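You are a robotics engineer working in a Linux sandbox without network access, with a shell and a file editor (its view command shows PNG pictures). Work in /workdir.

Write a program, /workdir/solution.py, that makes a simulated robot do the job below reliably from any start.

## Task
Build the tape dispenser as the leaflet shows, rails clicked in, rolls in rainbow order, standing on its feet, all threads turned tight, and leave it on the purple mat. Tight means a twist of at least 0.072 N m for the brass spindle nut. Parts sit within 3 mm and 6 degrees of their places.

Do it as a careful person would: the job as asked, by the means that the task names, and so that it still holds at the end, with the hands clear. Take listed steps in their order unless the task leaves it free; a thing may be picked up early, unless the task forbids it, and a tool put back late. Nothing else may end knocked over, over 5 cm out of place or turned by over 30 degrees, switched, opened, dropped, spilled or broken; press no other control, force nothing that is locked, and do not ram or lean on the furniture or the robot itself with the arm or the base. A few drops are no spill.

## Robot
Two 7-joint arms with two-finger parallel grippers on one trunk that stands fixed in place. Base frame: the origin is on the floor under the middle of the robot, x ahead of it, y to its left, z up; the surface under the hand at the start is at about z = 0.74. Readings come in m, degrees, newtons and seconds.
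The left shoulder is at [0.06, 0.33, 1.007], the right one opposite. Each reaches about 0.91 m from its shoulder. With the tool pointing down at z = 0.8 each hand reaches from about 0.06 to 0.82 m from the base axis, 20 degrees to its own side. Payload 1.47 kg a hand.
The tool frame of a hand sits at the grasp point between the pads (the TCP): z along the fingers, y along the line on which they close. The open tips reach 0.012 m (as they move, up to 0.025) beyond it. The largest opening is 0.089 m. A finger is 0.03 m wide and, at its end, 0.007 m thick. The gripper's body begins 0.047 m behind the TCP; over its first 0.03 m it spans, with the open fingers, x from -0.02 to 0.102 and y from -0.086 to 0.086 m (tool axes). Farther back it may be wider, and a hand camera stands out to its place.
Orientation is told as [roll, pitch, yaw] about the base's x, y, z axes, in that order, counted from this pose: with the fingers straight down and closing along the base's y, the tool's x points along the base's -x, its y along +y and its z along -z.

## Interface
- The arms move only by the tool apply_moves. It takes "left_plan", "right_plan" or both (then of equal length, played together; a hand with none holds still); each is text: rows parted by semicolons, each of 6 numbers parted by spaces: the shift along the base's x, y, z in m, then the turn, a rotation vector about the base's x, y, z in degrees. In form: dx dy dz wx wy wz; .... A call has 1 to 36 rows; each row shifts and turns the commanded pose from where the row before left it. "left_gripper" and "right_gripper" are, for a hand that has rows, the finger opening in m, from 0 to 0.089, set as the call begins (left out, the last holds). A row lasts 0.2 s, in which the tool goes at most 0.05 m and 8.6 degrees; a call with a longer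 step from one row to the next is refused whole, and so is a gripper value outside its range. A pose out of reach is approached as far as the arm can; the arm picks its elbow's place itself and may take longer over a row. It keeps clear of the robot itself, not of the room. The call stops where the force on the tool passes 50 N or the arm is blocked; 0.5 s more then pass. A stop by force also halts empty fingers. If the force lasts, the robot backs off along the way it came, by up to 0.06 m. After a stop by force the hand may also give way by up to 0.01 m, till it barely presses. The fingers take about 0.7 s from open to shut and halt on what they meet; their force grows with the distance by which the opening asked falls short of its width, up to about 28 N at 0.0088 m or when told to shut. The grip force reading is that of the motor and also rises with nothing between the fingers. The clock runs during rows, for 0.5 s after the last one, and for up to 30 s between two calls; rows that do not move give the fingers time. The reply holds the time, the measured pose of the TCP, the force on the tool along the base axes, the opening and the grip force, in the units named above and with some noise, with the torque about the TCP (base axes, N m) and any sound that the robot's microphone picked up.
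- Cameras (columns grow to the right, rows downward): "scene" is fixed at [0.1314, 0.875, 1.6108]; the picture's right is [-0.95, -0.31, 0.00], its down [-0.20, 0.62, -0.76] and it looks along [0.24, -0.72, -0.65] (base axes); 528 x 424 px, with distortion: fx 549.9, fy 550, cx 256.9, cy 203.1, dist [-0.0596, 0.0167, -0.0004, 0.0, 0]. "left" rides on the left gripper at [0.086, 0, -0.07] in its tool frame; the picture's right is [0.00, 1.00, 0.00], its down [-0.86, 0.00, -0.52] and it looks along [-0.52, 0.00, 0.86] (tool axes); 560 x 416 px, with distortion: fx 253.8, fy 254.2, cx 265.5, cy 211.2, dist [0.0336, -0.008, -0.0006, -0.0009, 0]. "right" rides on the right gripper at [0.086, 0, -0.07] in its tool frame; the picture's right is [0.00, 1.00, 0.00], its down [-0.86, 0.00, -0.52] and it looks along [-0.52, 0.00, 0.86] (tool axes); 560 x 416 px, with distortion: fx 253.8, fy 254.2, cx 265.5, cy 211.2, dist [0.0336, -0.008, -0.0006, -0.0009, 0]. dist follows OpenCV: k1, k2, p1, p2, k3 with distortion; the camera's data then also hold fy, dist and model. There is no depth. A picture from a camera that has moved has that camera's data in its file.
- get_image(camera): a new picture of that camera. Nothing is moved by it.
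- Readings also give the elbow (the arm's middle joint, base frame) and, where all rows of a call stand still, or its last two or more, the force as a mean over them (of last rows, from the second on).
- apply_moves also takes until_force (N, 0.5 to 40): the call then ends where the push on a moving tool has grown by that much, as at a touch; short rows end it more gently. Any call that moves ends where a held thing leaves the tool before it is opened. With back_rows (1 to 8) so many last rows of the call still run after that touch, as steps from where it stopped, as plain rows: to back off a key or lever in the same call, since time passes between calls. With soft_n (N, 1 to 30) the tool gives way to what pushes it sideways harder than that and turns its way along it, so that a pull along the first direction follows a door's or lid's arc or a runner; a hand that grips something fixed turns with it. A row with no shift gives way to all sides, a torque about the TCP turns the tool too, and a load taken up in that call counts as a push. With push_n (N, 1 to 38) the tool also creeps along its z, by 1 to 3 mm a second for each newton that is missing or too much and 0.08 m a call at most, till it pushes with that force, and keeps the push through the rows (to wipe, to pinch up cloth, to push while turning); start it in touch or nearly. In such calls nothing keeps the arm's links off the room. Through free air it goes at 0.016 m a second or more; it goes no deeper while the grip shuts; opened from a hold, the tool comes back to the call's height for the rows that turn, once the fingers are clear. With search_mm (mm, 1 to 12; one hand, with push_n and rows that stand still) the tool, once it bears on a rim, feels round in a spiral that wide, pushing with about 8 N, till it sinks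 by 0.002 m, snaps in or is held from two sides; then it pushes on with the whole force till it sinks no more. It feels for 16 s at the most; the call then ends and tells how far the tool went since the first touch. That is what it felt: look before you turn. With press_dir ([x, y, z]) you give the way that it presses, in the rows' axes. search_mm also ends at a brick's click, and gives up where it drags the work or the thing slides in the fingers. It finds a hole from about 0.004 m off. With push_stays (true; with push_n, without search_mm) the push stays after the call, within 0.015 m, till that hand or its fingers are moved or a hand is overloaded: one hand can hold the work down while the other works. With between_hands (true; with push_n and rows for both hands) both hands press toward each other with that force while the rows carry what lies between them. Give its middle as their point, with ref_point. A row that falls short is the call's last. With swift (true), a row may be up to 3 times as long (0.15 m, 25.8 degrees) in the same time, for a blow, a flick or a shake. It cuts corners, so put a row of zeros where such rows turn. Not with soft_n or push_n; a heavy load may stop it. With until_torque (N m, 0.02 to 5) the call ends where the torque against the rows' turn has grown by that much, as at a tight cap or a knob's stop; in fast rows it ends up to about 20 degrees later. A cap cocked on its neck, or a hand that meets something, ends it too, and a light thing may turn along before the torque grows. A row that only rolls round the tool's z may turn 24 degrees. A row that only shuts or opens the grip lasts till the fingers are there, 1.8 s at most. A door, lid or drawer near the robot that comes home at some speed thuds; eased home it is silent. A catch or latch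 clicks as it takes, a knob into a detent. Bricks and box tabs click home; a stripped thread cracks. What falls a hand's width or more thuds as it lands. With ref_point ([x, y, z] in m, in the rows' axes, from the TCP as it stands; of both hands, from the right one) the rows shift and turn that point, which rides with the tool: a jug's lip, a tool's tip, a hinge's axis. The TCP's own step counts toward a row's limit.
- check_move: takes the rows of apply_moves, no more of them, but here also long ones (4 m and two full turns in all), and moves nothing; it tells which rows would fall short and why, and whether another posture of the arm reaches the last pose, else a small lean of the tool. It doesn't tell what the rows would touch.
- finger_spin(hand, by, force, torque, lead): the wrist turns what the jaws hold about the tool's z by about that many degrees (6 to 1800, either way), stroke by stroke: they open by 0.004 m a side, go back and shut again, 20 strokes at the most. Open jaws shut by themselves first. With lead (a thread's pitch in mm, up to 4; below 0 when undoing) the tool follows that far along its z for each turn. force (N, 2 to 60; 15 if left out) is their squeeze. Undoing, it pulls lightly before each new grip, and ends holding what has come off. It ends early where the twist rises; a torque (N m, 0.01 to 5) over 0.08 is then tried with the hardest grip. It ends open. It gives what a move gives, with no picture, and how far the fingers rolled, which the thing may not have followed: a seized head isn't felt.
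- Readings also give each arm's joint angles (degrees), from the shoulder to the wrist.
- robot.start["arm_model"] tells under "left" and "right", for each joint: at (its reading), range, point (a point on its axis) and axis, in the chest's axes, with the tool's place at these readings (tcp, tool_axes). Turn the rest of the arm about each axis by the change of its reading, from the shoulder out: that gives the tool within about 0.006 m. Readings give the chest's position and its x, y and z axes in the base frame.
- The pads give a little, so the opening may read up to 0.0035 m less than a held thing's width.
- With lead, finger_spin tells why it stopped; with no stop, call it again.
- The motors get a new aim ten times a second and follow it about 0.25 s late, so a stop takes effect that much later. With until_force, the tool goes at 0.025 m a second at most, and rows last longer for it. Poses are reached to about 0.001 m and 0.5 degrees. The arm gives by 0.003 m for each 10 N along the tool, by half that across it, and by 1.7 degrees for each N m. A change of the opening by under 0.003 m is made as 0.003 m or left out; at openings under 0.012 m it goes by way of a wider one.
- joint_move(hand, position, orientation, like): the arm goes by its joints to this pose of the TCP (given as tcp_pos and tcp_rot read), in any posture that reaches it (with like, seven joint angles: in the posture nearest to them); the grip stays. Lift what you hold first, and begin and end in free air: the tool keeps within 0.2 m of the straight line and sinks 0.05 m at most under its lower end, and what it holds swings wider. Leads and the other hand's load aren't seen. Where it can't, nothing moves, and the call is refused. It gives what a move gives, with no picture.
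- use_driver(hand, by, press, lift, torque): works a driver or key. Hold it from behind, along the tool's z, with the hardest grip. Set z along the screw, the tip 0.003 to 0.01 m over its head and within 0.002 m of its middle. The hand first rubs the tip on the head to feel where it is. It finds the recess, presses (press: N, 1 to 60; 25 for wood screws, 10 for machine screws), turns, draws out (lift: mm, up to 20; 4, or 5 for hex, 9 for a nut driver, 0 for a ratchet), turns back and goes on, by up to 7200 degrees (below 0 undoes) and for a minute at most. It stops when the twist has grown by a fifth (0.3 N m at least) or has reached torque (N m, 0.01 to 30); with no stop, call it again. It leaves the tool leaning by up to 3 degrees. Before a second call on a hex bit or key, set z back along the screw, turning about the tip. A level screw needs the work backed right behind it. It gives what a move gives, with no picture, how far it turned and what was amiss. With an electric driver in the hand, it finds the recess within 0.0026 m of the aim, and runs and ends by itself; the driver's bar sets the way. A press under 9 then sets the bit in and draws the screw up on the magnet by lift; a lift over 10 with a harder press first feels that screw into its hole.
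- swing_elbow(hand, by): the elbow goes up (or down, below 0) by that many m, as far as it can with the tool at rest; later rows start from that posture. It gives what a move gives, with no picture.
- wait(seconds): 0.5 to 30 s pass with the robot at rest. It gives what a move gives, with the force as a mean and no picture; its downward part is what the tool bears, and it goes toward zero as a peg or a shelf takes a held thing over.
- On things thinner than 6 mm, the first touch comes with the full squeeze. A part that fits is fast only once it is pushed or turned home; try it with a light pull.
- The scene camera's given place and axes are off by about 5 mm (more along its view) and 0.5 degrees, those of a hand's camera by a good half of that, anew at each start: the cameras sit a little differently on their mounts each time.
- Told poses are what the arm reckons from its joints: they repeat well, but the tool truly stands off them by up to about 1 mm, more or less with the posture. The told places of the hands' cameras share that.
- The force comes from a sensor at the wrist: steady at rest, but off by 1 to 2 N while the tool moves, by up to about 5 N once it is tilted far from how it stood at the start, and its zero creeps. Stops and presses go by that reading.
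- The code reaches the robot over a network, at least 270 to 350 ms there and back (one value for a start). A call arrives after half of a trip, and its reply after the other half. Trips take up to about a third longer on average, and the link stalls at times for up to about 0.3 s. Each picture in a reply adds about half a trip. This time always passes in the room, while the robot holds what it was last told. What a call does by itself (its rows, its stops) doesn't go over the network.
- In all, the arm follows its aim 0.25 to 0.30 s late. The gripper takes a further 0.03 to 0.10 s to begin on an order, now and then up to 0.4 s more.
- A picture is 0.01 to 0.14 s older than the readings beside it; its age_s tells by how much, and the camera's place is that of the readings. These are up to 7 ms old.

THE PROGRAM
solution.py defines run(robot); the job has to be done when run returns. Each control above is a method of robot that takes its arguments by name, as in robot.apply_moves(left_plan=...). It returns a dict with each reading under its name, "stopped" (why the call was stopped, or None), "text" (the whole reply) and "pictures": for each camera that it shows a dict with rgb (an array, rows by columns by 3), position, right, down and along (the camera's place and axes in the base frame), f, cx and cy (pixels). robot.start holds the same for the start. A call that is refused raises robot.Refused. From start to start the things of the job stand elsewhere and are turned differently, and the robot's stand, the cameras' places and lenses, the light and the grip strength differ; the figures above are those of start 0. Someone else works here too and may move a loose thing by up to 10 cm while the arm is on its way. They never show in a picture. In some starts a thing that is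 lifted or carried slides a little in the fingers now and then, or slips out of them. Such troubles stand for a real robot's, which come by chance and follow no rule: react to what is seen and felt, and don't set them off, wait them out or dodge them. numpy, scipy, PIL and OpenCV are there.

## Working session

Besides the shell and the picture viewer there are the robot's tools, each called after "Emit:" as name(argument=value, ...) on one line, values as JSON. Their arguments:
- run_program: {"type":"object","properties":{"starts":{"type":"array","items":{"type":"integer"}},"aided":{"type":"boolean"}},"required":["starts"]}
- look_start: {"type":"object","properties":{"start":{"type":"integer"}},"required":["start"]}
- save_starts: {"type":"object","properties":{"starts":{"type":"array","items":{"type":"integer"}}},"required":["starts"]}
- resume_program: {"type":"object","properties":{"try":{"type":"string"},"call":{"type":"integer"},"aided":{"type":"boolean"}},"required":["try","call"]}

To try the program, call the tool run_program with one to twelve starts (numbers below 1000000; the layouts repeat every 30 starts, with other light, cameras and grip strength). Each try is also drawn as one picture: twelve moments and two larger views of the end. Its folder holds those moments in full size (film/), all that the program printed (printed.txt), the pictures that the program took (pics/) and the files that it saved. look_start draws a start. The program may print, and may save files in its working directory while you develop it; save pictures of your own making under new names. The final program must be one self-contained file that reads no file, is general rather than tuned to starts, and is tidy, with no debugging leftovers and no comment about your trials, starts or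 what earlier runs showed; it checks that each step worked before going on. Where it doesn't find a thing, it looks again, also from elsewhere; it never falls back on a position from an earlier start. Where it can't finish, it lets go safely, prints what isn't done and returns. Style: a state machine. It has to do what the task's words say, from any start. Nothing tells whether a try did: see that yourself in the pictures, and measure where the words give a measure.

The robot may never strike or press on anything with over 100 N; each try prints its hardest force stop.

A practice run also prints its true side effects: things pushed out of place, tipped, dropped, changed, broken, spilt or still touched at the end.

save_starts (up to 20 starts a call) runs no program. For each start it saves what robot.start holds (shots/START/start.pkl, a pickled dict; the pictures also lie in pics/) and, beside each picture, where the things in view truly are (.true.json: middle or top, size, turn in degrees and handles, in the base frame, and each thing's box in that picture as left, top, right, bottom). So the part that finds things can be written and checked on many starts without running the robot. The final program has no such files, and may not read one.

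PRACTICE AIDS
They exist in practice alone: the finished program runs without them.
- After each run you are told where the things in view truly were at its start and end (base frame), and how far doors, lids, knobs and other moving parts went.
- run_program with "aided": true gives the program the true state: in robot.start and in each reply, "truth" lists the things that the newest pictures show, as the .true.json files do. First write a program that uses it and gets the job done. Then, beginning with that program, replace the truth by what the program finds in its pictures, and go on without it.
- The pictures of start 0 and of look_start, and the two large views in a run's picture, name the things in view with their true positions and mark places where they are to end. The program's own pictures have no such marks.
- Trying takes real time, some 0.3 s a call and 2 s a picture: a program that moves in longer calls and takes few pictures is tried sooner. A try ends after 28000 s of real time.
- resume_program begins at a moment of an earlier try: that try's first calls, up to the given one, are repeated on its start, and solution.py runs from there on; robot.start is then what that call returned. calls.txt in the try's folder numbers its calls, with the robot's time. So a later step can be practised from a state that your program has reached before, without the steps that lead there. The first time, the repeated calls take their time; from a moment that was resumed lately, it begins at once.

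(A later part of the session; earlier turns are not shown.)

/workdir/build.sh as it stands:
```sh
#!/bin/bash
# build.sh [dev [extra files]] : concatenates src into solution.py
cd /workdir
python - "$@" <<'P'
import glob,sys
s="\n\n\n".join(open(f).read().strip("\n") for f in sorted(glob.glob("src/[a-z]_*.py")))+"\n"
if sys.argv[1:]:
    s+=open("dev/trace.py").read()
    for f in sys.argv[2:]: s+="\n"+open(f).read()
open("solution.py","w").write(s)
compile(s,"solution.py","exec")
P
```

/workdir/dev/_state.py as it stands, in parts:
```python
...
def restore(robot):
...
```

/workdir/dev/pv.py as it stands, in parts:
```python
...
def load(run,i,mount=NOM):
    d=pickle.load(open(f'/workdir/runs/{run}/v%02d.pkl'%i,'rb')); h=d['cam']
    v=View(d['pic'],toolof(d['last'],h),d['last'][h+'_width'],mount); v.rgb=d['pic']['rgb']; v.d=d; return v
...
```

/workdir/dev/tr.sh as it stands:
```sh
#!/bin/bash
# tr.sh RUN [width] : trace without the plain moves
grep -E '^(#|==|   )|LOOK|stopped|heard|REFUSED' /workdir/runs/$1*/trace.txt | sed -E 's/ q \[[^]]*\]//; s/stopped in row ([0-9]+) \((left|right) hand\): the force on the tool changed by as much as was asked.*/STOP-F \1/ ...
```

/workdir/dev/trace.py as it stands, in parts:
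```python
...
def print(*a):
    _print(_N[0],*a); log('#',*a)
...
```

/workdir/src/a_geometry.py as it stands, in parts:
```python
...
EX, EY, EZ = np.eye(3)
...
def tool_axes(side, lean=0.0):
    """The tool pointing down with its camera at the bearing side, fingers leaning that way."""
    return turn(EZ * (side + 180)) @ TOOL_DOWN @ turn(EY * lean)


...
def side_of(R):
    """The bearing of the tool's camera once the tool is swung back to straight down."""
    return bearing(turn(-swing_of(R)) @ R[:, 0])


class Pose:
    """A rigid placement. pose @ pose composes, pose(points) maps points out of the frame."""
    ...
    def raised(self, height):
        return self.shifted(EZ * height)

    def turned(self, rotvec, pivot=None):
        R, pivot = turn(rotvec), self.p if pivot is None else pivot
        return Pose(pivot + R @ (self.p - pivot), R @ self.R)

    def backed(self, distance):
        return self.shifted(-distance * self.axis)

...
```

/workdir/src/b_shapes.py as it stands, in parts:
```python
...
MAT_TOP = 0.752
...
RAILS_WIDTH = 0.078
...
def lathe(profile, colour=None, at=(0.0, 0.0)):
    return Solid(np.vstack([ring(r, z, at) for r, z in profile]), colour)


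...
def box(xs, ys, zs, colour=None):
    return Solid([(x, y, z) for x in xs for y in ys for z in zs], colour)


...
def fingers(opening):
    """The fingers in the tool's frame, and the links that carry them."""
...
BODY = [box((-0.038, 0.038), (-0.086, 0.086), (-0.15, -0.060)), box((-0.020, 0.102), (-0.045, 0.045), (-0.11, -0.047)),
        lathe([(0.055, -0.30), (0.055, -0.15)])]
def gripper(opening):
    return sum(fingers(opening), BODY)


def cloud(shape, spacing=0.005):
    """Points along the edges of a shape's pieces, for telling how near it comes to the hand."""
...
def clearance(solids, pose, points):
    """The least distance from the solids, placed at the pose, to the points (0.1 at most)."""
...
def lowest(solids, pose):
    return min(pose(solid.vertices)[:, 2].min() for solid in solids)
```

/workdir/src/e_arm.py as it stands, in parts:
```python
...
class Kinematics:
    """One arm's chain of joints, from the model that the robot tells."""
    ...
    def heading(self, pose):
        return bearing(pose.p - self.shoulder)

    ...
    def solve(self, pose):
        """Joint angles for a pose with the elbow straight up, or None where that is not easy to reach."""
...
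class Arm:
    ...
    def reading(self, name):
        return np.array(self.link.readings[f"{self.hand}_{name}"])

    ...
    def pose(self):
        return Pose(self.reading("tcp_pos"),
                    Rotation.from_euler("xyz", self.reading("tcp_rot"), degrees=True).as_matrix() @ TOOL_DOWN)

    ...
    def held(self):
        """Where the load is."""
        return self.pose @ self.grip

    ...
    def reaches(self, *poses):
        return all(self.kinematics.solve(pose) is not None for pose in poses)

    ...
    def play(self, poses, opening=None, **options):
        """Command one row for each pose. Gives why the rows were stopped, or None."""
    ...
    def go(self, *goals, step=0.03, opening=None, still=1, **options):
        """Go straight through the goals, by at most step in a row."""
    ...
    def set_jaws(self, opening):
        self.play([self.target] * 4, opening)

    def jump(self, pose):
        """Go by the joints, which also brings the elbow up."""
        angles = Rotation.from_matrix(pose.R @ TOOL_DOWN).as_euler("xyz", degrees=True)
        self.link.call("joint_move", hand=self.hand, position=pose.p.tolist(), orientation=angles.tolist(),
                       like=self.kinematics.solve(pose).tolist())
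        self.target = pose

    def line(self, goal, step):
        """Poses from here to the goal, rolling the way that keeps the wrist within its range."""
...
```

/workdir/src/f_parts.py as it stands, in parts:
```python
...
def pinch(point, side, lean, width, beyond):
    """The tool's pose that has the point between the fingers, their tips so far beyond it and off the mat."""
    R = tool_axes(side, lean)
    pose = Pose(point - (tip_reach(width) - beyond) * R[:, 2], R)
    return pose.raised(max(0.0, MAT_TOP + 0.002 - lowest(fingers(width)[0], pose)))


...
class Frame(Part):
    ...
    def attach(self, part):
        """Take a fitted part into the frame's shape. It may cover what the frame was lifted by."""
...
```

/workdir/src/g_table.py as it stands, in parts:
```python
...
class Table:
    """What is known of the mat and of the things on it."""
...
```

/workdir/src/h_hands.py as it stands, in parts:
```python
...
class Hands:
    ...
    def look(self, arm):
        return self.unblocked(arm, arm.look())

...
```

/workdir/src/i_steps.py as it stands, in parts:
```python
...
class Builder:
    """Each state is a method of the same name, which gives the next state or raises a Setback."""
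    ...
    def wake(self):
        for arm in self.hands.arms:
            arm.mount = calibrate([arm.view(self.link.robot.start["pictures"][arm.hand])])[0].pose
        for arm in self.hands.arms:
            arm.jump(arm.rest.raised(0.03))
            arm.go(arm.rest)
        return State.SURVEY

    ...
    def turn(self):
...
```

```bash
cd /workdir && dev/tr.sh 014 | sed -n '1,200p' | cut -c1-190; tail -12 runs/014_start0/trace.txt | cut -c1-400
```

```text
== RECOVER after call 96 t184 cpu 1
== SURVEY after call 96 t184 cpu 1
99 LOOK left None 
   spot orange roll True [0.5227 0.0762 0.752 ] err [-2.7 -0.2 -0.5] yaw 183.0/-2.5 tilt 0/0.0 z [0.752, 0.767]
== FETCH after call 99 t194 cpu 1
101 LOOK left None 
   measure frame True 0.86 302 moved [-1.2 -0.9  0. ] -0.5 err [ 0.6  0.5 -0.3] yaw 83.0/82.9 tilt 0/0.0 z [0.752, 0.893]
103 LOOK left None 
   measure frame True 0.80 297 moved [2.8 2.1 0. ] 0.4 err [-2.2 -1.7 -0.3] yaw 83.0/83.3 tilt 0/0.0 z [0.752, 0.893]
   calibrate 0.90 1086 [ 0.7  1.  -4.7] [-0.7   0.25  0.03]
105 LOOK left None 
   measure orange roll True 0.95 108 moved [-2.3 -0.3  0. ] 3.6 err [-0.4  0.  -0.5] yaw 183.0/1.1 tilt 0/0.0 z [0.752, 0.767]
107 LOOK left None 
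   measure orange roll True 0.95 174 moved [-0.2  0.3  0. ] -1.7 err [-0.2 -0.3 -0.5] yaw 183.0/-0.6 tilt 0/0.0 z [0.752, 0.767]
== FIT after call 111 t221 cpu 1
114 LOOK left orange roll err [-0.8 -0.6  0.9] yaw 177.0/-6.9 tilt 0/0.1 z [0.909, 0.924]
   gauge orange roll 0.93 161 [ 0.9  0.  -0.9] [ 0.   0.5 -0. ] err [-0.7  0.3 -0. ] yaw 177.0/-6.9 tilt 0/0.5 z [0.909, 0.924]
   measure frame True 0.88 262 moved [-0.   0.1  0. ] 0.0 err [-0.8 -0.5 -0.1] yaw 83.0/83.4 tilt 0/0.0 z [0.752, 0.893]
120 LOOK left None 
   measure frame True 0.87 275 moved [-0.2  0.7  0. ] -0.3 err [-0.6 -0.2 -0.1] yaw 83.0/83.1 tilt 0/0.0 z [0.752, 0.893]
# The orange roll is on.
== FETCH after call 120 t237 cpu 2
123 LOOK right None 
   measure yellow roll True 0.90 106 moved [-3.  -0.7  0. ] -0.7 err [ 0.   0.3 -0.5] yaw 182.0/-0.4 tilt 0/0.0 z [0.752, 0.767]
125 LOOK right None 
   measure yellow roll True 0.93 168 moved [-0.  -0.2  0. ] -0.6 err [ 0.   0.5 -0.5] yaw 182.0/-0.9 tilt 0/0.0 z [0.752, 0.767]
== FIT after call 129 t257 cpu 2
132 LOOK right yellow roll err [-0.4  0.2  0.2] yaw 156.0/-26.8 tilt 0/0.2 z [0.908, 0.923]
   gauge yellow roll 0.97 154 [ 0.5 -0.  -0.4] [-0.   0.5 -0. ] err [-0.4 -0.3 -0.2] yaw 156.0/-26.8 tilt 0/0.7 z [0.908, 0.923]
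   measure frame True 0.86 270 moved [-0.  -0.8  0. ] 0.2 err [-0.6  0.5 -0.1] yaw 83.0/83.3 tilt 0/0.0 z [0.752, 0.893]
138 LOOK right None 
   measure frame True 0.86 283 moved [-0.1  0.1  0. ] 0.1 err [-0.4 -0.5 -0.1] yaw 83.0/83.4 tilt 0/0.0 z [0.752, 0.893]
# The yellow roll is on.
== FETCH after call 138 t273 cpu 2
140 LOOK right None 
   measure green roll True 0.67 106 moved [-2.2 -0.5  0. ] 0.4 err [ 0.1 -0.5 -0.5] yaw 182.0/4.4 tilt 0/0.0 z [0.752, 0.767]
   LOSE black roll
   spot black roll False None 
142 LOOK right None 
   measure green roll True 0.67 171 moved [-0.2 -0.5  0. ] 4.4 err [ 0.2  0.  -0.5] yaw 182.0/8.8 tilt 0/0.0 z [0.752, 0.767]
== FIT after call 146 t286 cpu 2
148 LOOK right green roll err [-0.4 -0.3  0.5] yaw 177.0/3.3 tilt 0/0.4 z [0.907, 0.922]
   gauge green roll 0.85 161 [ 0.5 -0.  -0.3] [-0.   0.2 -0. ] err [-0.5 -0.8  0.2] yaw 177.0/3.3 tilt 0/0.4 z [0.907, 0.922]
   measure frame True 0.83 253 moved [-0.  -0.1  0. ] 0.1 err [-0.4 -0.4 -0.1] yaw 83.0/83.5 tilt 0/0.0 z [0.752, 0.893]
155 LOOK right None 
   measure frame True 0.87 263 moved [-0.1 -0.2  0. ] -0.2 err [-0.3 -0.2 -0.1] yaw 83.0/83.3 tilt 0/0.0 z [0.752, 0.893]
# The green roll is on.
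== FETCH after call 155 t301 cpu 3
157 LOOK right None 
   measure teal roll True 0.76 107 moved [-2.2 -0.4  0. ] 2.8 err [-0.1 -0.3 -0.5] yaw 182.0/1.3 tilt 0/0.0 z [0.752, 0.767]
   spot black roll False None 
159 LOOK right None 
   measure teal roll True 0.77 171 moved [-0.3 -0.1  0. ] 3.6 err [ 0.2 -0.2 -0.5] yaw 182.0/4.9 tilt 0/0.0 z [0.752, 0.767]
== FIT after call 163 t314 cpu 3
165 LOOK right teal roll err [ 0.3  0.  -0.2] yaw 161.0/-16.4 tilt 0/0.0 z [0.907, 0.922]
   gauge teal roll 0.91 155 [ 0.2  0.  -0.1] [ 0.   0.3 -0. ] err [ 0.3 -0.2 -0.3] yaw 161.0/-16.4 tilt 0/0.3 z [0.907, 0.922]
   measure frame True 0.88 249 moved [0.2 0.1 0. ] 0.1 err [-0.4 -0.3 -0.1] yaw 83.0/83.4 tilt 0/0.0 z [0.752, 0.893]
171 LOOK right None 
   measure frame True 0.88 254 moved [-0.1  0.   0. ] -0.1 err [-0.4 -0.3 -0.1] yaw 83.0/83.3 tilt 0/0.0 z [0.752, 0.893]
# The teal roll is on.
== FETCH after call 171 t329 cpu 3
173 LOOK right None 
   measure blue roll True 0.66 107 moved [-2.8 -0.6  0. ] 1.0 err [-0.4 -0.7 -0.5] yaw 182.0/3.2 tilt 0/0.0 z [0.752, 0.767]
   spot black roll False None 
175 LOOK right None 
   measure blue roll True 0.68 171 moved [-0.4  0.2  0. ] 2.0 err [-0.  -1.  -0.5] yaw 182.0/5.3 tilt 0/0.0 z [0.752, 0.767]
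== FIT after call 179 t342 cpu 4
180 t344 apply r 20 {} [0.3771, 0.0847, 0.8314] [-0.1, 0.2, -67.2] F [-0.3, 0.0, -0.3] T [0.0, -0.04, 0.0] w 0.0 22.8 stopped in row 5 (right hand): the held thing left the tool; the command
   LOSE blue roll
# Setback: the blue roll slipped out of the fingers.
== RECOVER after call 180 t344 cpu 4
== SURVEY after call 180 t344 cpu 4
183 LOOK left None 
   spot blue roll True [0.3798 0.1332 0.752 ] err [ 0.2 -0.2 -0.5] yaw 199.0/-3.3 tilt 0/0.0 z [0.752, 0.767]
   spot black roll False None 
185 LOOK left None 
   spot black roll False None 
188 LOOK right None 
   spot black roll True [0.3824 0.0263 0.752 ] err [ 0.6  1.7 -0.5] yaw 182.0/-2.4 tilt 0/0.0 z [0.752, 0.767]
== FETCH after call 188 t363 cpu 4
190 LOOK right None 
   measure blue roll True 0.73 106 moved [ 0.2 -0.6  0. ] -0.3 err [ 0.   0.4 -0.5] yaw 199.0/-3.5 tilt 0/0.0 z [0.752, 0.767]
192 LOOK right None 
   measure blue roll True 0.72 171 moved [-0.3 -0.1  0. ] -2.8 err [ 0.4  0.5 -0.5] yaw 199.0/-6.3 tilt 0/0.0 z [0.752, 0.767]
== FIT after call 196 t377 cpu 4
199 LOOK right blue roll err [0.2 0.2 0.1] yaw 179.0/-26.7 tilt 0/0.4 z [0.908, 0.924]
   gauge blue roll 0.74 157 [ 0.3  0.  -0.5] [0.  0.3 0. ] err [ 0.2 -0.1 -0.4] yaw 179.0/-26.7 tilt 0/0.5 z [0.908, 0.924]
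   measure frame True 0.86 235 moved [-0.   0.3  0. ] 0.1 err [-0.3 -0.7 -0.1] yaw 83.0/83.4 tilt 0/0.0 z [0.752, 0.893]
205 LOOK right None 
   measure frame True 0.87 238 moved [ 0.2 -0.4  0. ] -0.1 err [-0.5 -0.3 -0.1] yaw 83.0/83.3 tilt 0/0.0 z [0.752, 0.893]
# The blue roll is on.
== FETCH after call 205 t392 cpu 5
208 LOOK left None 
   measure purple roll True 0.85 107 moved [-3.2 -0.2  0. ] 1.0 err [ 0.2 -0.2 -0.5] yaw 182.0/2.9 tilt 0/0.0 z [0.752, 0.767]
210 LOOK left None 
   measure purple roll True 0.90 172 moved [ 0.4 -0.1  0. ] -0.1 err [-0.2 -0.2 -0.5] yaw 182.0/2.8 tilt 0/0.0 z [0.752, 0.767]
== FIT after call 214 t410 cpu 5
216 LOOK left purple roll err [-0.7 -0.8  0. ] yaw 143.0/-36.5 tilt 0/0.1 z [0.908, 0.924]
   gauge purple roll 0.89 163 [ 0.7  0.1 -0.7] [ 0.   0.2 -0. ] err [-0.5 -0.1 -0.7] yaw 143.0/-36.5 tilt 0/0.4 z [0.908, 0.924]
   measure frame True 0.83 212 moved [0.  0.6 0. ] 0.1 err [-0.5 -0.9 -0.1] yaw 83.0/83.4 tilt 0/0.0 z [0.752, 0.893]
223 LOOK left None 
   measure frame True 0.85 223 moved [-0.4  0.1  0. ] -0.2 err [-0.1 -1.  -0.1] yaw 83.0/83.1 tilt 0/0.0 z [0.752, 0.893]
# The purple roll is on.
== FETCH after call 223 t424 cpu 5
226 LOOK right None 
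   measure end plate True 1.00 176 moved [-1.4 -1.   0. ] 0.1 err [-0.3  0.2  0. ] yaw 2.0/2.2 tilt 0/0.0 z [0.752, 0.764]
228 LOOK right None 
   measure end plate True 0.84 228 moved [-0.4 -0.   0. ] 0.1 err [0.1 0.2 0. ] yaw 2.0/2.3 tilt 0/0.0 z [0.752, 0.764]
== FIT after call 232 t442 cpu 5
234 LOOK right end plate err [0.1 0.7 0.5] yaw 83.0/83.1 tilt 0/0.2 z [0.908, 0.921]
   gauge end plate 0.78 201 [0.3 0.  0.1] [-0.2  0.5  0.2] err [0.  0.5 0.6] yaw 83.0/83.0 tilt 0/0.6 z [0.908, 0.921]
   measure frame True 0.87 178 moved [ 0.1 -0.3  0. ] 0.1 err [-0.2 -0.7 -0.1] yaw 83.0/83.2 tilt 0/0.0 z [0.752, 0.893]
238 t454 apply r 12 {'until_force': 5} [0.3807, -0.171, 0.8971] [0.0, 0.1, -96.9] F [-0.2, -0.1, 0.6] T [-0.02, -0.02, 0.0] w 0.054 27.8 STOP-F 12
241 LOOK right None 
   measure frame True 0.84 302 moved [0.  0.5 0. ] -0.4 err [-0.2 -0.1 -0.1] yaw 83.0/82.8 tilt 0/0.0 z [0.752, 0.893]
# The end plate is on.
== BRACE after call 241 t457 cpu 6
244 LOOK left None 
   measure frame True 0.86 360 moved [-0.4 -2.1  0. ] 0.5 err [ 0.3  2.  -0.1] yaw 83.0/83.4 tilt 0/0.0 z [0.752, 0.893]
== FETCH after call 247 t473 cpu 6
249 LOOK right None 
   measure nut True 0.92 37 moved [-1.7 -1.2  0. ] 0.3 err [ 0.2 -0.7  0. ] yaw 182.0/0.9 tilt 0/0.0 z [0.752, 0.766]
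251 LOOK right None 
   measure nut True 0.92 61 moved [ 0.3 -0.2  0. ] 1.1 err [-0.1 -0.5  0. ] yaw 182.0/2.0 tilt 0/0.0 z [0.752, 0.766]
== FIT after call 255 t487 cpu 6
257 LOOK right nut err [-0.4 -0.8 -0.2] yaw 234.0/53.1 tilt 0/0.2 z [0.909, 0.924]
   gauge nut 0.95 39 [-0.5 -0.   0.3] [0.  0.6 0. ] err [-0.6 -1.3  0.1] yaw 234.0/53.1 tilt 0/0.7 z [0.909, 0.924]
   measure frame True 0.70 204 moved [0.3 2.3 0. ] -0.3 err [-0.1 -0.3 -0.1] yaw 83.0/83.0 tilt 0/0.0 z [0.752, 0.893]
261 t499 apply r 10 {'until_force': 3} [0.3781, -0.1705, 0.9183] [0.2, -0.1, 81.3] F [0.3, -0.1, 0.5] T [0.02, 0.05, 0.0] w 0.0216 28.3 STOP-F 9
262 t505 apply r 33 {} [0.3778, -0.1686, 0.918] [0.4, -0.2, -100.3] F [-0.6, -0.4, 0.3] T [0.03, -0.03, 0.0] w 0.0 21.8 stopped in row 23 (right hand): the held thing left the tool; the comm
   LOSE nut
# Setback: the nut slipped out of the fingers.
== RECOVER after call 262 t505 cpu 7
== SURVEY after call 262 t505 cpu 7
264 LOOK right None 
   spot nut False None 
# Setback: the right hand did not get through.
== GIVE_UP after call 265 t511 cpu 7
261 t499 apply r 10 {'until_force': 3} [0.3781, -0.1705, 0.9183] [0.2, -0.1, 81.3] F [0.3, -0.1, 0.5] T [0.02, 0.05, 0.0] w 0.0216 28.3 q [-41, -40, 61, 142, 38, 66, 94] stopped in row 9 (right hand): the force on the tool changed by as much as was asked; the commanded pose now lies on the row's line, as far along as the tool got 
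262 t505 apply r 33 {} [0.3778, -0.1686, 0.918] [0.4, -0.2, -100.3] F [-0.6, -0.4, 0.3] T [0.03, -0.03, 0.0] w 0.0 21.8 q [-7, -22, 32, 144, 14, 55, -64] stopped in row 23 (right hand): the held thing left the tool; the commanded pose is now the measured one 
   LOSE nut
# Setback: the nut slipped out of the fingers.
== RECOVER after call 262 t505 cpu 7
== SURVEY after call 262 t505 cpu 7
263 t508 apply r 14 {'right_gripper': 0.089} [0.3773, -0.1702, 1.0198] [-0.1, 17.2, -179.9] F [0.3, 0.0, -0.1] T [0.0, 0.03, 0.01] w 0.0888 0.0 q [-18, -49, 39, 144, 28, 62, 4]  
264 LOOK right None 
   spot nut False None 
265 t511 apply r 12 {'right_gripper': 0.089} [0.4324, -0.0396, 1.0206] [0.1, 16.9, -179.9] F [0.3, -0.4, 0.0] T [0.07, 0.03, 0.02] w 0.0888 0.0 q [-34, -32, 66, 123, 24, 58, 21]  ['right hand out of reach, approached as far as the arm can: row 5 (row 5: the arm would meet the other arm; short by 0.035 m and 0.0 degrees)']
# Setback: the right hand did not get through.
== GIVE_UP after call 265 t511 cpu 7
```

View /workdir/runs/014_start0/film.png

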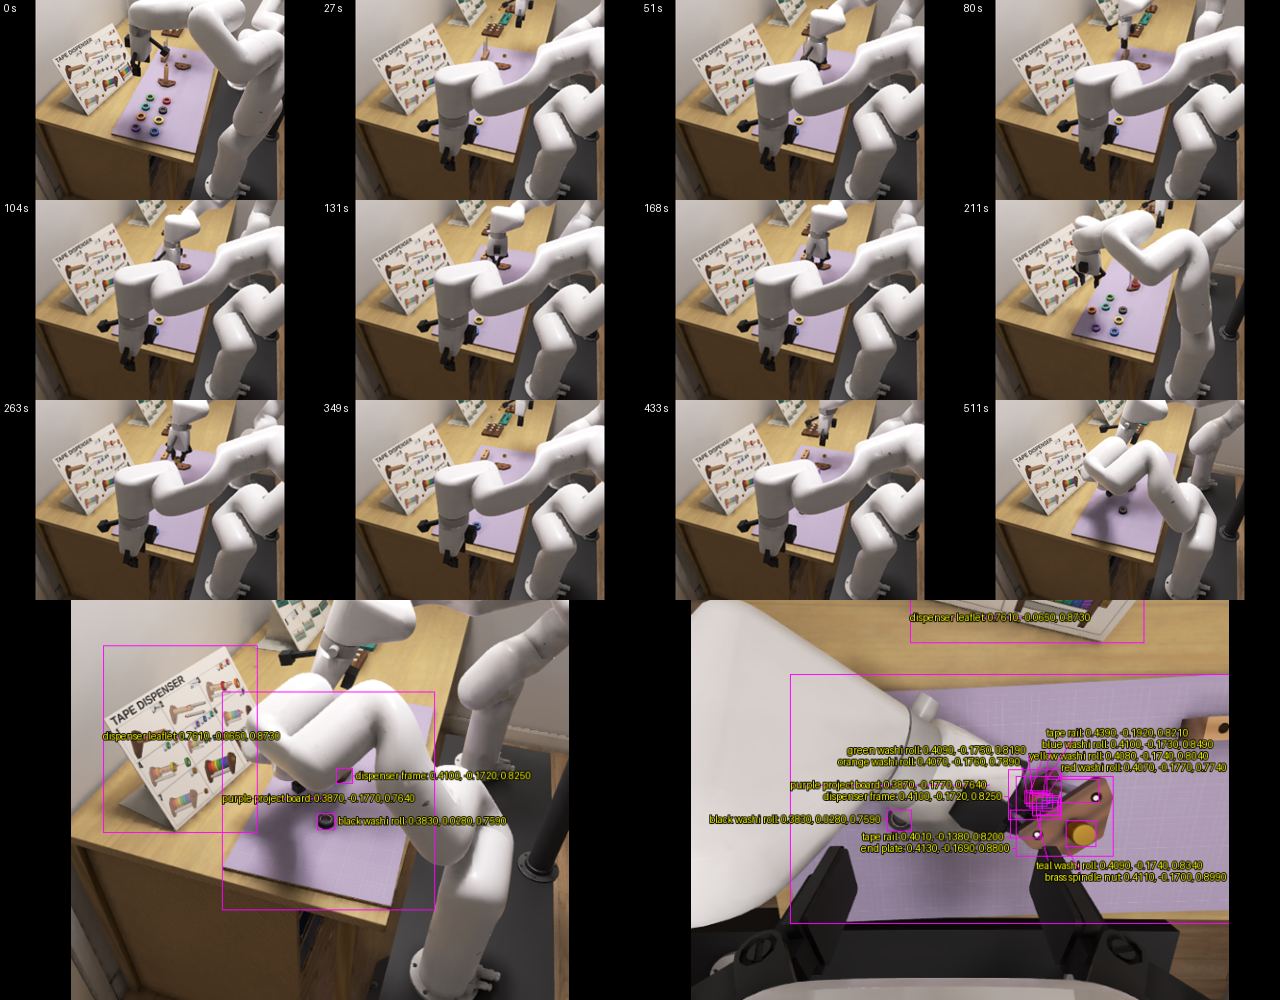

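```bash
cd /workdir && sed -n '/^24[2-9] /p;/^25[0-9] /p;/^26[0-2] /p' runs/014_start0/trace.txt | cut -c1-260; tail -8 runs/014_start0/calls.txt | cut -c1-200
python dev/mkstate.py 014 257 && cat > dev/e9.py <<'E'
def run(robot):
    b=restore(robot); _N[0]=261; arm=b.right; arm.target=arm.pose; axis=arm.held.p
    def rep(tag):
        r=b.link.robot.get_image(camera='left'); T=r['truth']; T=T['things'] if isinstance(T,dict) else T
        print(tag,arm.pose.p,'%.0f'%side_of(arm.pose.R),arm.width,arm.reading('wrist_force'),arm.reading('torque'),'L',b.left.reading('wrist_force'),b.left.reading('torque'),b.left.width,[(t['name'],t['centre'],t['yaw'],t['tilt']) for t in T if t['name'] in('dispenser frame','brass spindle nut')])
    rep('start')
    for k in range(9):
        try: arm.play([arm.target.turned(EZ*29*t,axis).raised(-0.001/9*t) for t in (.25,.5,.75,1)])
        except Setback as e: print(e); rep('slip'); break
        rep(k)
E
./build.sh dev dev/_state.py dev/e9.py
```

```text
242 t462 apply r 14 {} [0.3299, -0.4631, 0.9997] [0.2, 0.1, 179.8] F [-0.1, -0.2, 0.2] T [0.02, -0.02, 0.01] w 0.0701 0.1 q [-48, -37, 18, 143, 11, 73, -37]  
243 t466 apply l 20 {'left_gripper': 0.028} [0.438, -0.0714, 0.8752] [-0.6, -60.2, -121.2] F [-0.4, 0.8, -0.9] T [-0.14, 0.05, 0.09] w 0.0281 0.0 q [-4, 34, 35, 109, 50, 60, 54]  
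244 LOOK left None 
245 t468 apply l 2 {} [0.4213, -0.0983, 0.8574] [-0.7, -60.2, -120.6] F [-0.4, 0.7, -0.7] T [-0.11, 0.03, 0.09] w 0.0281 0.0 q [0, 36, 36, 110, 52, 55, 53]  
246 t470 apply l 7 {'until_force': 8} [0.4062, -0.1247, 0.8394] [-0.6, -60.2, -120.7] F [-0.7, 0.8, -0.8] T [-0.13, 0.02, 0.13] w 0.0281 0.1 q [3, 39, 37, 110, 53, 50, 52]  
247 t473 apply l 4 {'left_gripper': 0.0} [0.4064, -0.1245, 0.8394] [-0.6, -60.1, -120.7] F [-0.4, 1.1, -0.4] T [-0.12, 0.05, 0.09] w 0.012 28.8 q [3, 39, 37, 110, 53, 50, 52]  
248 t478 apply r 22 {'right_gripper': 0.036} [0.4059, -0.4759, 0.935] [0.3, 0.4, 30.1] F [-0.2, 0.1, 0.2] T [-0.02, -0.03, 0.0] w 0.036 0.0 q [-87, -31, 58, 137, 29, 64, 103]  
249 LOOK right None 
250 t480 apply r 5 {} [0.4046, -0.4766, 0.8157] [0.3, 0.4, 30.2] F [0.0, 0.0, 0.3] T [-0.02, -0.02, 0.01] w 0.036 0.0 q [-106, -15, 85, 146, 25, 38, 108]  
251 LOOK right None 
252 t482 apply r 1 {} [0.4046, -0.4767, 0.8157] [0.3, 0.4, 30.2] F [-0.1, -0.2, 0.3] T [0.02, -0.03, 0.0] w 0.036 0.0 q [-106, -15, 85, 146, 25, 38, 108]  
253 t484 apply r 7 {'until_force': 8} [0.4043, -0.4772, 0.7806] [0.2, 0.4, 30.2] F [-0.2, -0.4, 0.2] T [0.05, -0.04, 0.0] w 0.036 0.0 q [-127, -16, 107, 147, 29, 32, 105]  
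254 t486 apply r 4 {'right_gripper': 0.0} [0.4041, -0.4772, 0.7807] [0.2, 0.4, 30.1] F [0.0, -0.4, 0.3] T [0.03, -0.02, 0.0] w 0.0216 27.8 q [-127, -16, 107, 147, 29, 32, 105]  
255 t487 apply r 2 {} [0.4039, -0.4772, 0.79] [0.3, 0.4, 30.1] F [0.2, 0.0, -0.5] T [-0.03, 0.02, 0.0] w 0.0216 27.7 q [-122, -14, 102, 147, 26, 33, 107]  
256 t492 apply r 19 {} [0.3805, -0.1576, 0.9379] [0.4, 0.5, 81.2] F [-0.2, -0.2, 0.0] T [0.01, -0.04, 0.0] w 0.0216 28.3 q [-42, -41, 61, 138, 37, 70, 96]  
257 LOOK right nut err [-0.4 -0.8 -0.2] yaw 234.0/53.1 tilt 0/0.2 z [0.909, 0.924]
258 t494 apply r 1 {} [0.3785, -0.1706, 0.9299] [0.2, -0.1, 81.3] F [-0.3, 0.0, -0.2] T [-0.01, -0.04, 0.0] w 0.0216 27.5 q [-41, -41, 59, 140, 38, 68, 94]  
259 t495 apply r 2 {} [0.3789, -0.1707, 0.9251] [0.2, -0.1, 81.3] F [0.0, -0.2, -0.2] T [0.02, -0.01, 0.0] w 0.0216 28.1 q [-41, -41, 60, 141, 38, 68, 94]  
260 t496 apply r 2 {} [0.3778, -0.171, 0.925] [0.2, -0.1, 81.3] F [0.1, 0.0, -0.2] T [-0.01, 0.01, 0.0] w 0.0216 28.3 q [-41, -41, 60, 141, 38, 68, 94]  
261 t499 apply r 10 {'until_force': 3} [0.3781, -0.1705, 0.9183] [0.2, -0.1, 81.3] F [0.3, -0.1, 0.5] T [0.02, 0.05, 0.0] w 0.0216 28.3 q [-41, -40, 61, 142, 38, 66, 94] stopped in row 9 (right hand): the force on the tool changed by as much as was asked; the 
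262 t505 apply r 33 {} [0.3778, -0.1686, 0.918] [0.4, -0.2, -100.3] F [-0.6, -0.4, 0.3] T [0.03, -0.03, 0.0] w 0.0 21.8 q [-7, -22, 32, 144, 14, 55, -64] stopped in row 23 (right hand): the held thing left the tool; the commanded pose is now the measured one 
258 493.8 s apply_moves
259 495.0 s apply_moves
260 496.2 s apply_moves
261 498.9 s apply_moves
262 504.7 s apply_moves
263 508.4 s apply_moves
264 508.8 s get_image
265 510.9 s apply_moves
None
```

Emit:
resume_program(try="014_start0", call=261, aided=true)

```text
start 0: the program ran to its end; ended at 506 s after 3 calls; force stops 0; side effects: none; picture: runs/015_start0/film.png
truly, at the start (base frame, m): purple mat top [0.386, -0.177, 0.752], turned -88.0 degrees; dispenser frame middle [0.432, -0.179, 0.822], turned -88.0 degrees; red washi roll middle [0.386, -0.042, 0.759], turned 92.0 degrees; orange washi roll middle [0.465, 0.101, 0.759], turned 92.0 degrees; yellow washi roll middle [0.38, 0.098, 0.759], turned 92.0 degrees; green washi roll middle [0.471, -0.039, 0.759], turned 92.0 degrees; teal washi roll middle [0.468, 0.031, 0.759], turned 92.0 degrees; blue washi roll middle [0.377, 0.167, 0.759], turned 92.0 degrees; purple washi roll middle [0.462, 0.171, 0.759], turned 92.0 degrees; end plate middle [0.389, -0.36, 0.758], turned -88.0 degrees; tape rail middle [0.511, -0.395, 0.819], turned 92.0 degrees; tape rail middle [0.513, -0.45, 0.819], turned 92.0 degrees; brass spindle nut middle [0.404, -0.477, 0.759], turned 92.0 degrees; black washi roll middle [0.383, 0.028, 0.759], turned 92.0 degrees; purple project board middle [0.386, -0.177, 0.764], turned -88.0 degrees; dispenser leaflet middle [0.761, -0.065, 0.873], turned -102.0 degrees
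truly, at the end (base frame, m): purple mat top [0.387, -0.177, 0.752], turned -88.0 degrees; dispenser frame middle [0.279, -0.364, 0.775], turned 54.0 degrees; red washi roll middle [0.31, -0.405, 0.778], turned 38.0 degrees; orange washi roll middle [0.301, -0.394, 0.776], turned 31.0 degrees; yellow washi roll middle [0.291, -0.382, 0.774], turned 37.0 degrees; green washi roll middle [0.282, -0.371, 0.773], turned 33.0 degrees; teal washi roll middle [0.273, -0.358, 0.772], turned 36.0 degrees; blue washi roll middle [0.331, -0.732, 0.747], turned -49.0 degrees; purple washi roll middle [0.38, -0.17, 0.759], turned 54.0 degrees; end plate middle [0.389, -0.359, 0.758], turned -88.0 degrees; tape rail middle [0.309, -0.346, 0.773], turned -16.0 degrees; tape rail middle [0.26, -0.38, 0.8], turned -134.0 degrees; brass spindle nut middle [0.404, -0.477, 0.759], turned 92.0 degrees; purple project board middle [0.387, -0.177, 0.764], turned -88.0 degrees; black washi roll middle [0.383, 0.028, 0.759], turned 92.0 degrees; dispenser leaflet middle [0.761, -0.065, 0.873], turned -102.0 degrees
261 start [ 0.3802 -0.4398  1.0157] -123 0.0 [0.1 0.  0.1] [-0.02  0.   -0.01] L [-0.3  0.8 -0.7] [-0.12  0.04  0.09] 0.0 [('dispenser frame', [0.279, -0.364, 0.775], 54.0, 98), ('brass spindle nut', [0.404, -0.477, 0.759], 92.0, 0)]
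262 the nut slipped out of the fingers
262 slip [ 0.3803 -0.4399  1.0153] -94 0.0 [0.1 0.  0.3] [-0.02  0.    0.01] L [-0.3  0.7 -0.7] [-0.12  0.04  0.08] 0.0 [('dispenser frame', [0.279, -0.364, 0.775], 54.0, 98), ('brass spindle nut', [0.404, -0.477, 0.759], 92.0, 0)]
```

```bash
cd /workdir
cat > /tmp/t.py <<'E'
exec(open('/workdir/dev/pv.py').read())
t=Table()
for p in list(t.to_fit): t.attach(p)
F=Pose((0.45,-0.1,MAT_TOP)); pts=F(cloud(t.frame.shape,0.002))
BODY[:]=[box((-0.038,0.038),(-0.086,0.086),(-0.15,-0.077)), box((-0.020,0.102),(-0.045,0.045),(-0.11,-0.047)), box((-0.020,0.02),(-0.086,0.086),(-0.11,-0.047)),lathe([(0.055,-0.30),(0.055,-0.15)])]
for L in (55,60,65,70):
  for h in (0.075,0.08,0.085,0.09):
    for beyond in (0.004,0.007):
      g=pinch(F((0,-0.015,h)),90,-L,RAILS_WIDTH,beyond)
      tip=g.turned(EX*90,F((0,-0.030,0)))
      print(L,h,beyond,'body %.4f'%clearance(BODY,g,pts),'links %.4f'%clearance(fingers(0.078)[1],g,pts),'open %.4f'%min(clearance(gripper(0.089),g.backed(b),pts) for b in (0,.01,.02,.03)),'mat %.3f'%(lowest(BODY,g)-MAT_TOP),'tips %.4f'%(lowest(fingers(0.078)[0],tip)-MAT_TOP))
d=pickle.load(open('shots/0/start.pkl','rb')); K=Kinematics(d['arm_model']['left'],Pose(d['chest position'],np.array(d['chest axes']).T))
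for L in (60,65):
 for dist in (0.40,0.5,0.6,0.68):
  ok=[]
  for rel in range(-120,121,15):
    h=-50; P=Pose(np.r_[K.shoulder[:2]+dist*turn(EZ*h)[:2,0],MAT_TOP],turn(EZ*(h+rel+90)))
    g=pinch(P((0,-0.015,0.085)),P.yaw+90,-L,RAILS_WIDTH,0.005)
    poses=[g.backed(0.08)]+[g.turned(P.R[:,0]*a,P((0,0,0.07))).raised(-0.035*(a/90)**2) for a in (0,30,60,90)]
    q=[K.solve(p) for p in poses]
    if all(x is not None for x in q): ok.append((rel,int(np.abs(np.diff(q,axis=0)).max())))
  print(L,dist,ok)
E
python /tmp/t.py
```

```text
55 0.075 0.004 body -0.0011 links 0.0013 open -0.0011 mat 0.026 tips 0.0044
55 0.075 0.007 body -0.0028 links -0.0002 open -0.0028 mat 0.024 tips 0.0019
55 0.08 0.004 body -0.0012 links 0.0013 open -0.0012 mat 0.031 tips 0.0044
55 0.08 0.007 body -0.0029 links -0.0001 open -0.0029 mat 0.029 tips 0.0019
55 0.085 0.004 body 0.0007 links 0.0013 open 0.0007 mat 0.036 tips 0.0044
55 0.085 0.007 body -0.0023 links -0.0001 open -0.0023 mat 0.034 tips 0.0019
55 0.09 0.004 body 0.0035 links 0.0016 open 0.0024 mat 0.041 tips 0.0044
55 0.09 0.007 body 0.0005 links 0.0002 open 0.0005 mat 0.039 tips 0.0019
60 0.075 0.004 body 0.0020 links 0.0034 open 0.0020 mat 0.016 tips 0.0053
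60 0.075 0.007 body 0.0000 links 0.0019 open 0.0000 mat 0.015 tips 0.0027
60 0.08 0.004 body 0.0021 links 0.0035 open 0.0021 mat 0.021 tips 0.0053
60 0.08 0.007 body 0.0001 links 0.0022 open 0.0001 mat 0.020 tips 0.0027
60 0.085 0.004 body 0.0023 links 0.0035 open 0.0023 mat 0.026 tips 0.0053
60 0.085 0.007 body 0.0000 links 0.0021 open 0.0000 mat 0.025 tips 0.0027
60 0.09 0.004 body 0.0048 links 0.0035 open 0.0040 mat 0.031 tips 0.0053
60 0.09 0.007 body 0.0018 links 0.0020 open 0.0018 mat 0.030 tips 0.0027
65 0.075 0.004 body 0.0049 links 0.0065 open 0.0049 mat 0.008 tips 0.0061
65 0.075 0.007 body 0.0043 links 0.0063 open 0.0043 mat 0.006 tips 0.0034
65 0.08 0.004 body 0.0051 links 0.0054 open 0.0051 mat 0.013 tips 0.0061
65 0.08 0.007 body 0.0029 links 0.0039 open 0.0029 mat 0.011 tips 0.0034
65 0.085 0.004 body 0.0049 links 0.0054 open 0.0049 mat 0.018 tips 0.0061
65 0.085 0.007 body 0.0030 links 0.0039 open 0.0030 mat 0.016 tips 0.0034
65 0.09 0.004 body 0.0065 links 0.0054 open 0.0056 mat 0.023 tips 0.0061
65 0.09 0.007 body 0.0035 links 0.0040 open 0.0035 mat 0.021 tips 0.0034
70 0.075 0.004 body 0.0089 links 0.0109 open 0.0057 mat -0.000 tips 0.0070
70 0.075 0.007 body 0.0089 links 0.0109 open 0.0057 mat -0.002 tips 0.0042
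70 0.08 0.004 body 0.0080 links 0.0075 open 0.0057 mat 0.005 tips 0.0070
70 0.08 0.007 body 0.0058 links 0.0064 open 0.0057 mat 0.003 tips 0.0042
70 0.085 0.004 body 0.0080 links 0.0071 open 0.0057 mat 0.010 tips 0.0070
70 0.085 0.007 body 0.0058 links 0.0056 open 0.0057 mat 0.008 tips 0.0042
70 0.09 0.004 body 0.0086 links 0.0072 open 0.0057 mat 0.015 tips 0.0070
70 0.09 0.007 body 0.0058 links 0.0056 open 0.0057 mat 0.013 tips 0.0042
60 0.4 [(-120, 65), (-105, 54), (-90, 45), (-75, 49), (-60, 55), (-45, 63), (45, 63), (60, 55), (75, 49), (90, 45), (105, 54), (120, 65)]
60 0.5 [(-120, 57), (-105, 47), (-90, 38), (-75, 43), (-60, 50), (-45, 57), (-30, 64), (30, 65), (45, 57), (60, 50), (75, 43), (90, 38), (105, 47), (120, 57)]
60 0.6 [(-90, 34), (-75, 39), (-60, 43), (60, 43), (75, 39), (90, 34)]
60 0.68 []
65 0.4 [(-120, 64), (-105, 56), (-90, 49), (-75, 46), (-60, 55), (-45, 67), (45, 67), (60, 55), (75, 46), (90, 49), (105, 56), (120, 64)]
65 0.5 [(-105, 48), (-90, 41), (-75, 41), (-60, 51), (-45, 62), (-30, 75), (30, 75), (45, 62), (60, 51), (75, 41), (90, 41), (105, 48)]
65 0.6 [(-90, 36), (-75, 38), (-60, 45), (-45, 53), (45, 53), (60, 45), (75, 38), (90, 36)]
65 0.68 []
```

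```bash
cd /workdir && cat > dev/e10.py <<'E'
def run(robot):
    b=Builder(robot); b.wake(); L,R=b.left,b.right
    for lean,hh in ((-68,0.09),(80,0.068)):
      for rel in (-60,-85):
        P=Pose((0.42,-0.08,0.91)); h=L.kinematics.heading(P); P=P.turned(EZ*(h+rel+90))
        g=pinch(P((0,-0.015,hh)),P.yaw+(90 if lean<0 else -90),lean,RAILS_WIDTH,0.005)
        if not L.reaches(g): print('no reach',lean,rel); continue
        R.jump(R.rest.raised(0.1)); L.jump(g); L.set_jaws(0.078)
        hr=R.kinematics.heading(P)
        for side in (-135,-90,0,90,135):
            top=Pose(P((0,0,0.161+0.06)),tool_axes(hr+side))
            if side==-135:
                try: R.jump(top.raised(0.03))
                except Setback as e: print(e)
                R.set_jaws(0.032)
            R.go(*R.line(top,0.03))
            r=robot.check_move(right_plan=';'.join(['0 0 -0.01 0 0 0']*12))
            print(lean,rel,side,np.round((R.pose.p-top.p)*1000),r['text'][:260].replace('\n',' '))
        R.go(R.target.raised(0.05))
E
./build.sh dev dev/e10.py
```

```text
(no output)
```

Emit:
run_program(starts=[0])

```text
start 0: the program ran to its end; ended at 125 s after 68 calls; force stops 0; side effects: none; picture: runs/016_start0/film.png
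truly, at the start (base frame, m): purple mat top [0.386, -0.177, 0.752], turned -88.0 degrees; dispenser frame middle [0.432, -0.179, 0.822], turned -88.0 degrees; red washi roll middle [0.386, -0.042, 0.759], turned 92.0 degrees; orange washi roll middle [0.465, 0.101, 0.759], turned 92.0 degrees; yellow washi roll middle [0.38, 0.098, 0.759], turned 92.0 degrees; green washi roll middle [0.471, -0.039, 0.759], turned 92.0 degrees; teal washi roll middle [0.468, 0.031, 0.759], turned 92.0 degrees; blue washi roll middle [0.377, 0.167, 0.759], turned 92.0 degrees; purple washi roll middle [0.462, 0.171, 0.759], turned 92.0 degrees; end plate middle [0.389, -0.36, 0.758], turned -88.0 degrees; tape rail middle [0.511, -0.395, 0.819], turned 92.0 degrees; tape rail middle [0.513, -0.45, 0.819], turned 92.0 degrees; brass spindle nut middle [0.404, -0.477, 0.759], turned 92.0 degrees; black washi roll middle [0.383, 0.028, 0.759], turned 92.0 degrees; purple project board middle [0.386, -0.177, 0.764], turned -88.0 degrees; dispenser leaflet middle [0.761, -0.065, 0.873], turned -102.0 degrees
truly, at the end (base frame, m): purple mat top [0.386, -0.177, 0.752], turned -88.0 degrees; dispenser frame middle [0.432, -0.179, 0.822], turned -88.0 degrees; red washi roll middle [0.386, -0.042, 0.759], turned 92.0 degrees; orange washi roll middle [0.465, 0.101, 0.759], turned 92.0 degrees; yellow washi roll middle [0.38, 0.098, 0.759], turned 92.0 degrees; green washi roll middle [0.471, -0.039, 0.759], turned 92.0 degrees; teal washi roll middle [0.468, 0.031, 0.759], turned 92.0 degrees; blue washi roll middle [0.377, 0.167, 0.759], turned 92.0 degrees; purple washi roll middle [0.462, 0.171, 0.759], turned 92.0 degrees; end plate middle [0.389, -0.36, 0.758], turned -88.0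 degrees; tape rail middle [0.511, -0.395, 0.819], turned 92.0 degrees; tape rail middle [0.513, -0.45, 0.819], turned 92.0 degrees; brass spindle nut middle [0.404, -0.477, 0.759], turned 92.0 degrees; black washi roll middle [0.383, 0.028, 0.759], turned 92.0 degrees; purple project board middle [0.386, -0.177, 0.764], turned -88.0 degrees; dispenser leaflet middle [0.761, -0.065, 0.873], turned -102.0 degrees
10 -68 -60 -135 [-0.  0.  0.] every row is in reach
11 -68 -60 -90 [-0.  0.  0.] every row is in reach
12 -68 -60 0 [0. 0. 0.] every row is in reach
13 -68 -60 90 [0. 0. 0.] every row is in reach
14 -68 -60 135 [0. 0. 0.] every row is in reach
21 -68 -85 -135 [-0.  0.  0.] every row is in reach
22 -68 -85 -90 [ 0. -0.  0.] every row is in reach
23 -68 -85 0 [ 0. -0.  0.] every row is in reach
24 -68 -85 90 [0. 0. 0.] every row is in reach
25 -68 -85 135 [0. 0. 0.] every row is in reach
32 80 -60 -135 [0. 1. 0.] every row is in reach
33 80 -60 -90 [0. 0. 0.] every row is in reach
34 80 -60 0 [0. 1. 0.] every row is in reach
35 80 -60 90 [0. 0. 0.] every row is in reach
36 80 -60 135 [0. 1. 0.] every row is in reach
43 80 -85 -135 [ 0. -0.  0.] every row is in reach
44 80 -85 -90 [-0.  0.  0.] every row is in reach
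45 80 -85 0 [ 0. -0.  0.] every row is in reach
46 80 -85 90 [ 0. -0.  0.] every row is in reach
47 80 -85 135 [ 0. -0.  0.] every row is in reach
```

```bash
cd /workdir && cat > dev/e10.py <<'E'
def run(robot):
    b=Builder(robot); b.wake(); L,R=b.left,b.right
    for lean,hh in ((-66,0.085),):
      for rel in (-70,):
        P=Pose((0.42,-0.08,0.91)); h=L.kinematics.heading(P); P=P.turned(EZ*(h+rel+90))
        g=pinch(P((0,-0.015,hh)),P.yaw+(90 if lean<0 else -90),lean,RAILS_WIDTH,0.005)
        R.jump(R.rest.raised(0.1)); L.jump(g); L.set_jaws(0.078)
        hr=R.kinematics.heading(P)
        R.jump(Pose(P((0,0,0.25)),tool_axes(hr-135))); R.set_jaws(0.032)
        for side in (-135,-90,-45,0,P.yaw+90-hr,70,P.yaw+180-hr):
            top=Pose(P((0,0,0.161+0.04)),tool_axes(hr+side))
            R.go(*R.line(top,0.03))
            st=R.go(top.raised(-0.07),step=0.003,until_force=3)
            print(lean,rel,'%.0f'%side,np.round((R.pose.p-P((0,0,0.161)))*1000),st and st[:80],[l[:200] for l in b.link.readings['text'].split('\n') if 'reach' in l])
            R.look(); 
            if abs(side)<50: robot.get_image(camera='scene')
            R.target=R.pose; R.go(top)
E
./build.sh dev dev/e10.py
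```

```text
(no output)
```

Emit:
run_program(starts=[0])

```text
start 0: the program ran to its end; ended at 94 s after 40 calls; force stops 0; side effects: none; picture: runs/017_start0/film.png
truly, at the start (base frame, m): purple mat top [0.386, -0.177, 0.752], turned -88.0 degrees; dispenser frame middle [0.432, -0.179, 0.822], turned -88.0 degrees; red washi roll middle [0.386, -0.042, 0.759], turned 92.0 degrees; orange washi roll middle [0.465, 0.101, 0.759], turned 92.0 degrees; yellow washi roll middle [0.38, 0.098, 0.759], turned 92.0 degrees; green washi roll middle [0.471, -0.039, 0.759], turned 92.0 degrees; teal washi roll middle [0.468, 0.031, 0.759], turned 92.0 degrees; blue washi roll middle [0.377, 0.167, 0.759], turned 92.0 degrees; purple washi roll middle [0.462, 0.171, 0.759], turned 92.0 degrees; end plate middle [0.389, -0.36, 0.758], turned -88.0 degrees; tape rail middle [0.511, -0.395, 0.819], turned 92.0 degrees; tape rail middle [0.513, -0.45, 0.819], turned 92.0 degrees; brass spindle nut middle [0.404, -0.477, 0.759], turned 92.0 degrees; black washi roll middle [0.383, 0.028, 0.759], turned 92.0 degrees; purple project board middle [0.386, -0.177, 0.764], turned -88.0 degrees; dispenser leaflet middle [0.761, -0.065, 0.873], turned -102.0 degrees
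truly, at the end (base frame, m): purple mat top [0.386, -0.177, 0.752], turned -88.0 degrees; dispenser frame middle [0.432, -0.179, 0.822], turned -88.0 degrees; red washi roll middle [0.386, -0.042, 0.759], turned 92.0 degrees; orange washi roll middle [0.465, 0.101, 0.759], turned 92.0 degrees; yellow washi roll middle [0.38, 0.098, 0.759], turned 92.0 degrees; green washi roll middle [0.471, -0.039, 0.759], turned 92.0 degrees; teal washi roll middle [0.468, 0.031, 0.759], turned 92.0 degrees; blue washi roll middle [0.377, 0.167, 0.759], turned 92.0 degrees; purple washi roll middle [0.462, 0.171, 0.759], turned 92.0 degrees; end plate middle [0.389, -0.36, 0.758], turned -88.0 degrees; tape rail middle [0.511, -0.395, 0.819], turned 92.0 degrees; tape rail middle [0.513, -0.45, 0.819], turned 92.0 degrees; brass spindle nut middle [0.404, -0.477, 0.759], turned 92.0 degrees; black washi roll middle [0.383, 0.028, 0.759], turned 92.0 degrees; purple project board middle [0.386, -0.177, 0.764], turned -88.0 degrees; dispenser leaflet middle [0.761, -0.065, 0.873], turned -102.0 degrees
11 -66 -70 -135 [  0.  -1. -30.] None []
15 -66 -70 -90 [  0.   1. -25.] stopped in row 25 (right hand): the force on the tool changed by as much as was  []
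19 -66 -70 -45 [  1.   0. -24.] stopped in row 25 (right hand): the force on the tool changed by as much as was  []
23 -66 -70 0 [ -0.   0. -29.] None []
27 -66 -70 26 [  0.   0. -30.] None []
31 -66 -70 70 [  1.  -1. -30.] None []
35 -66 -70 116 [ -0.   1. -25.] stopped in row 25 (right hand): the force on the tool changed by as much as was  []
```

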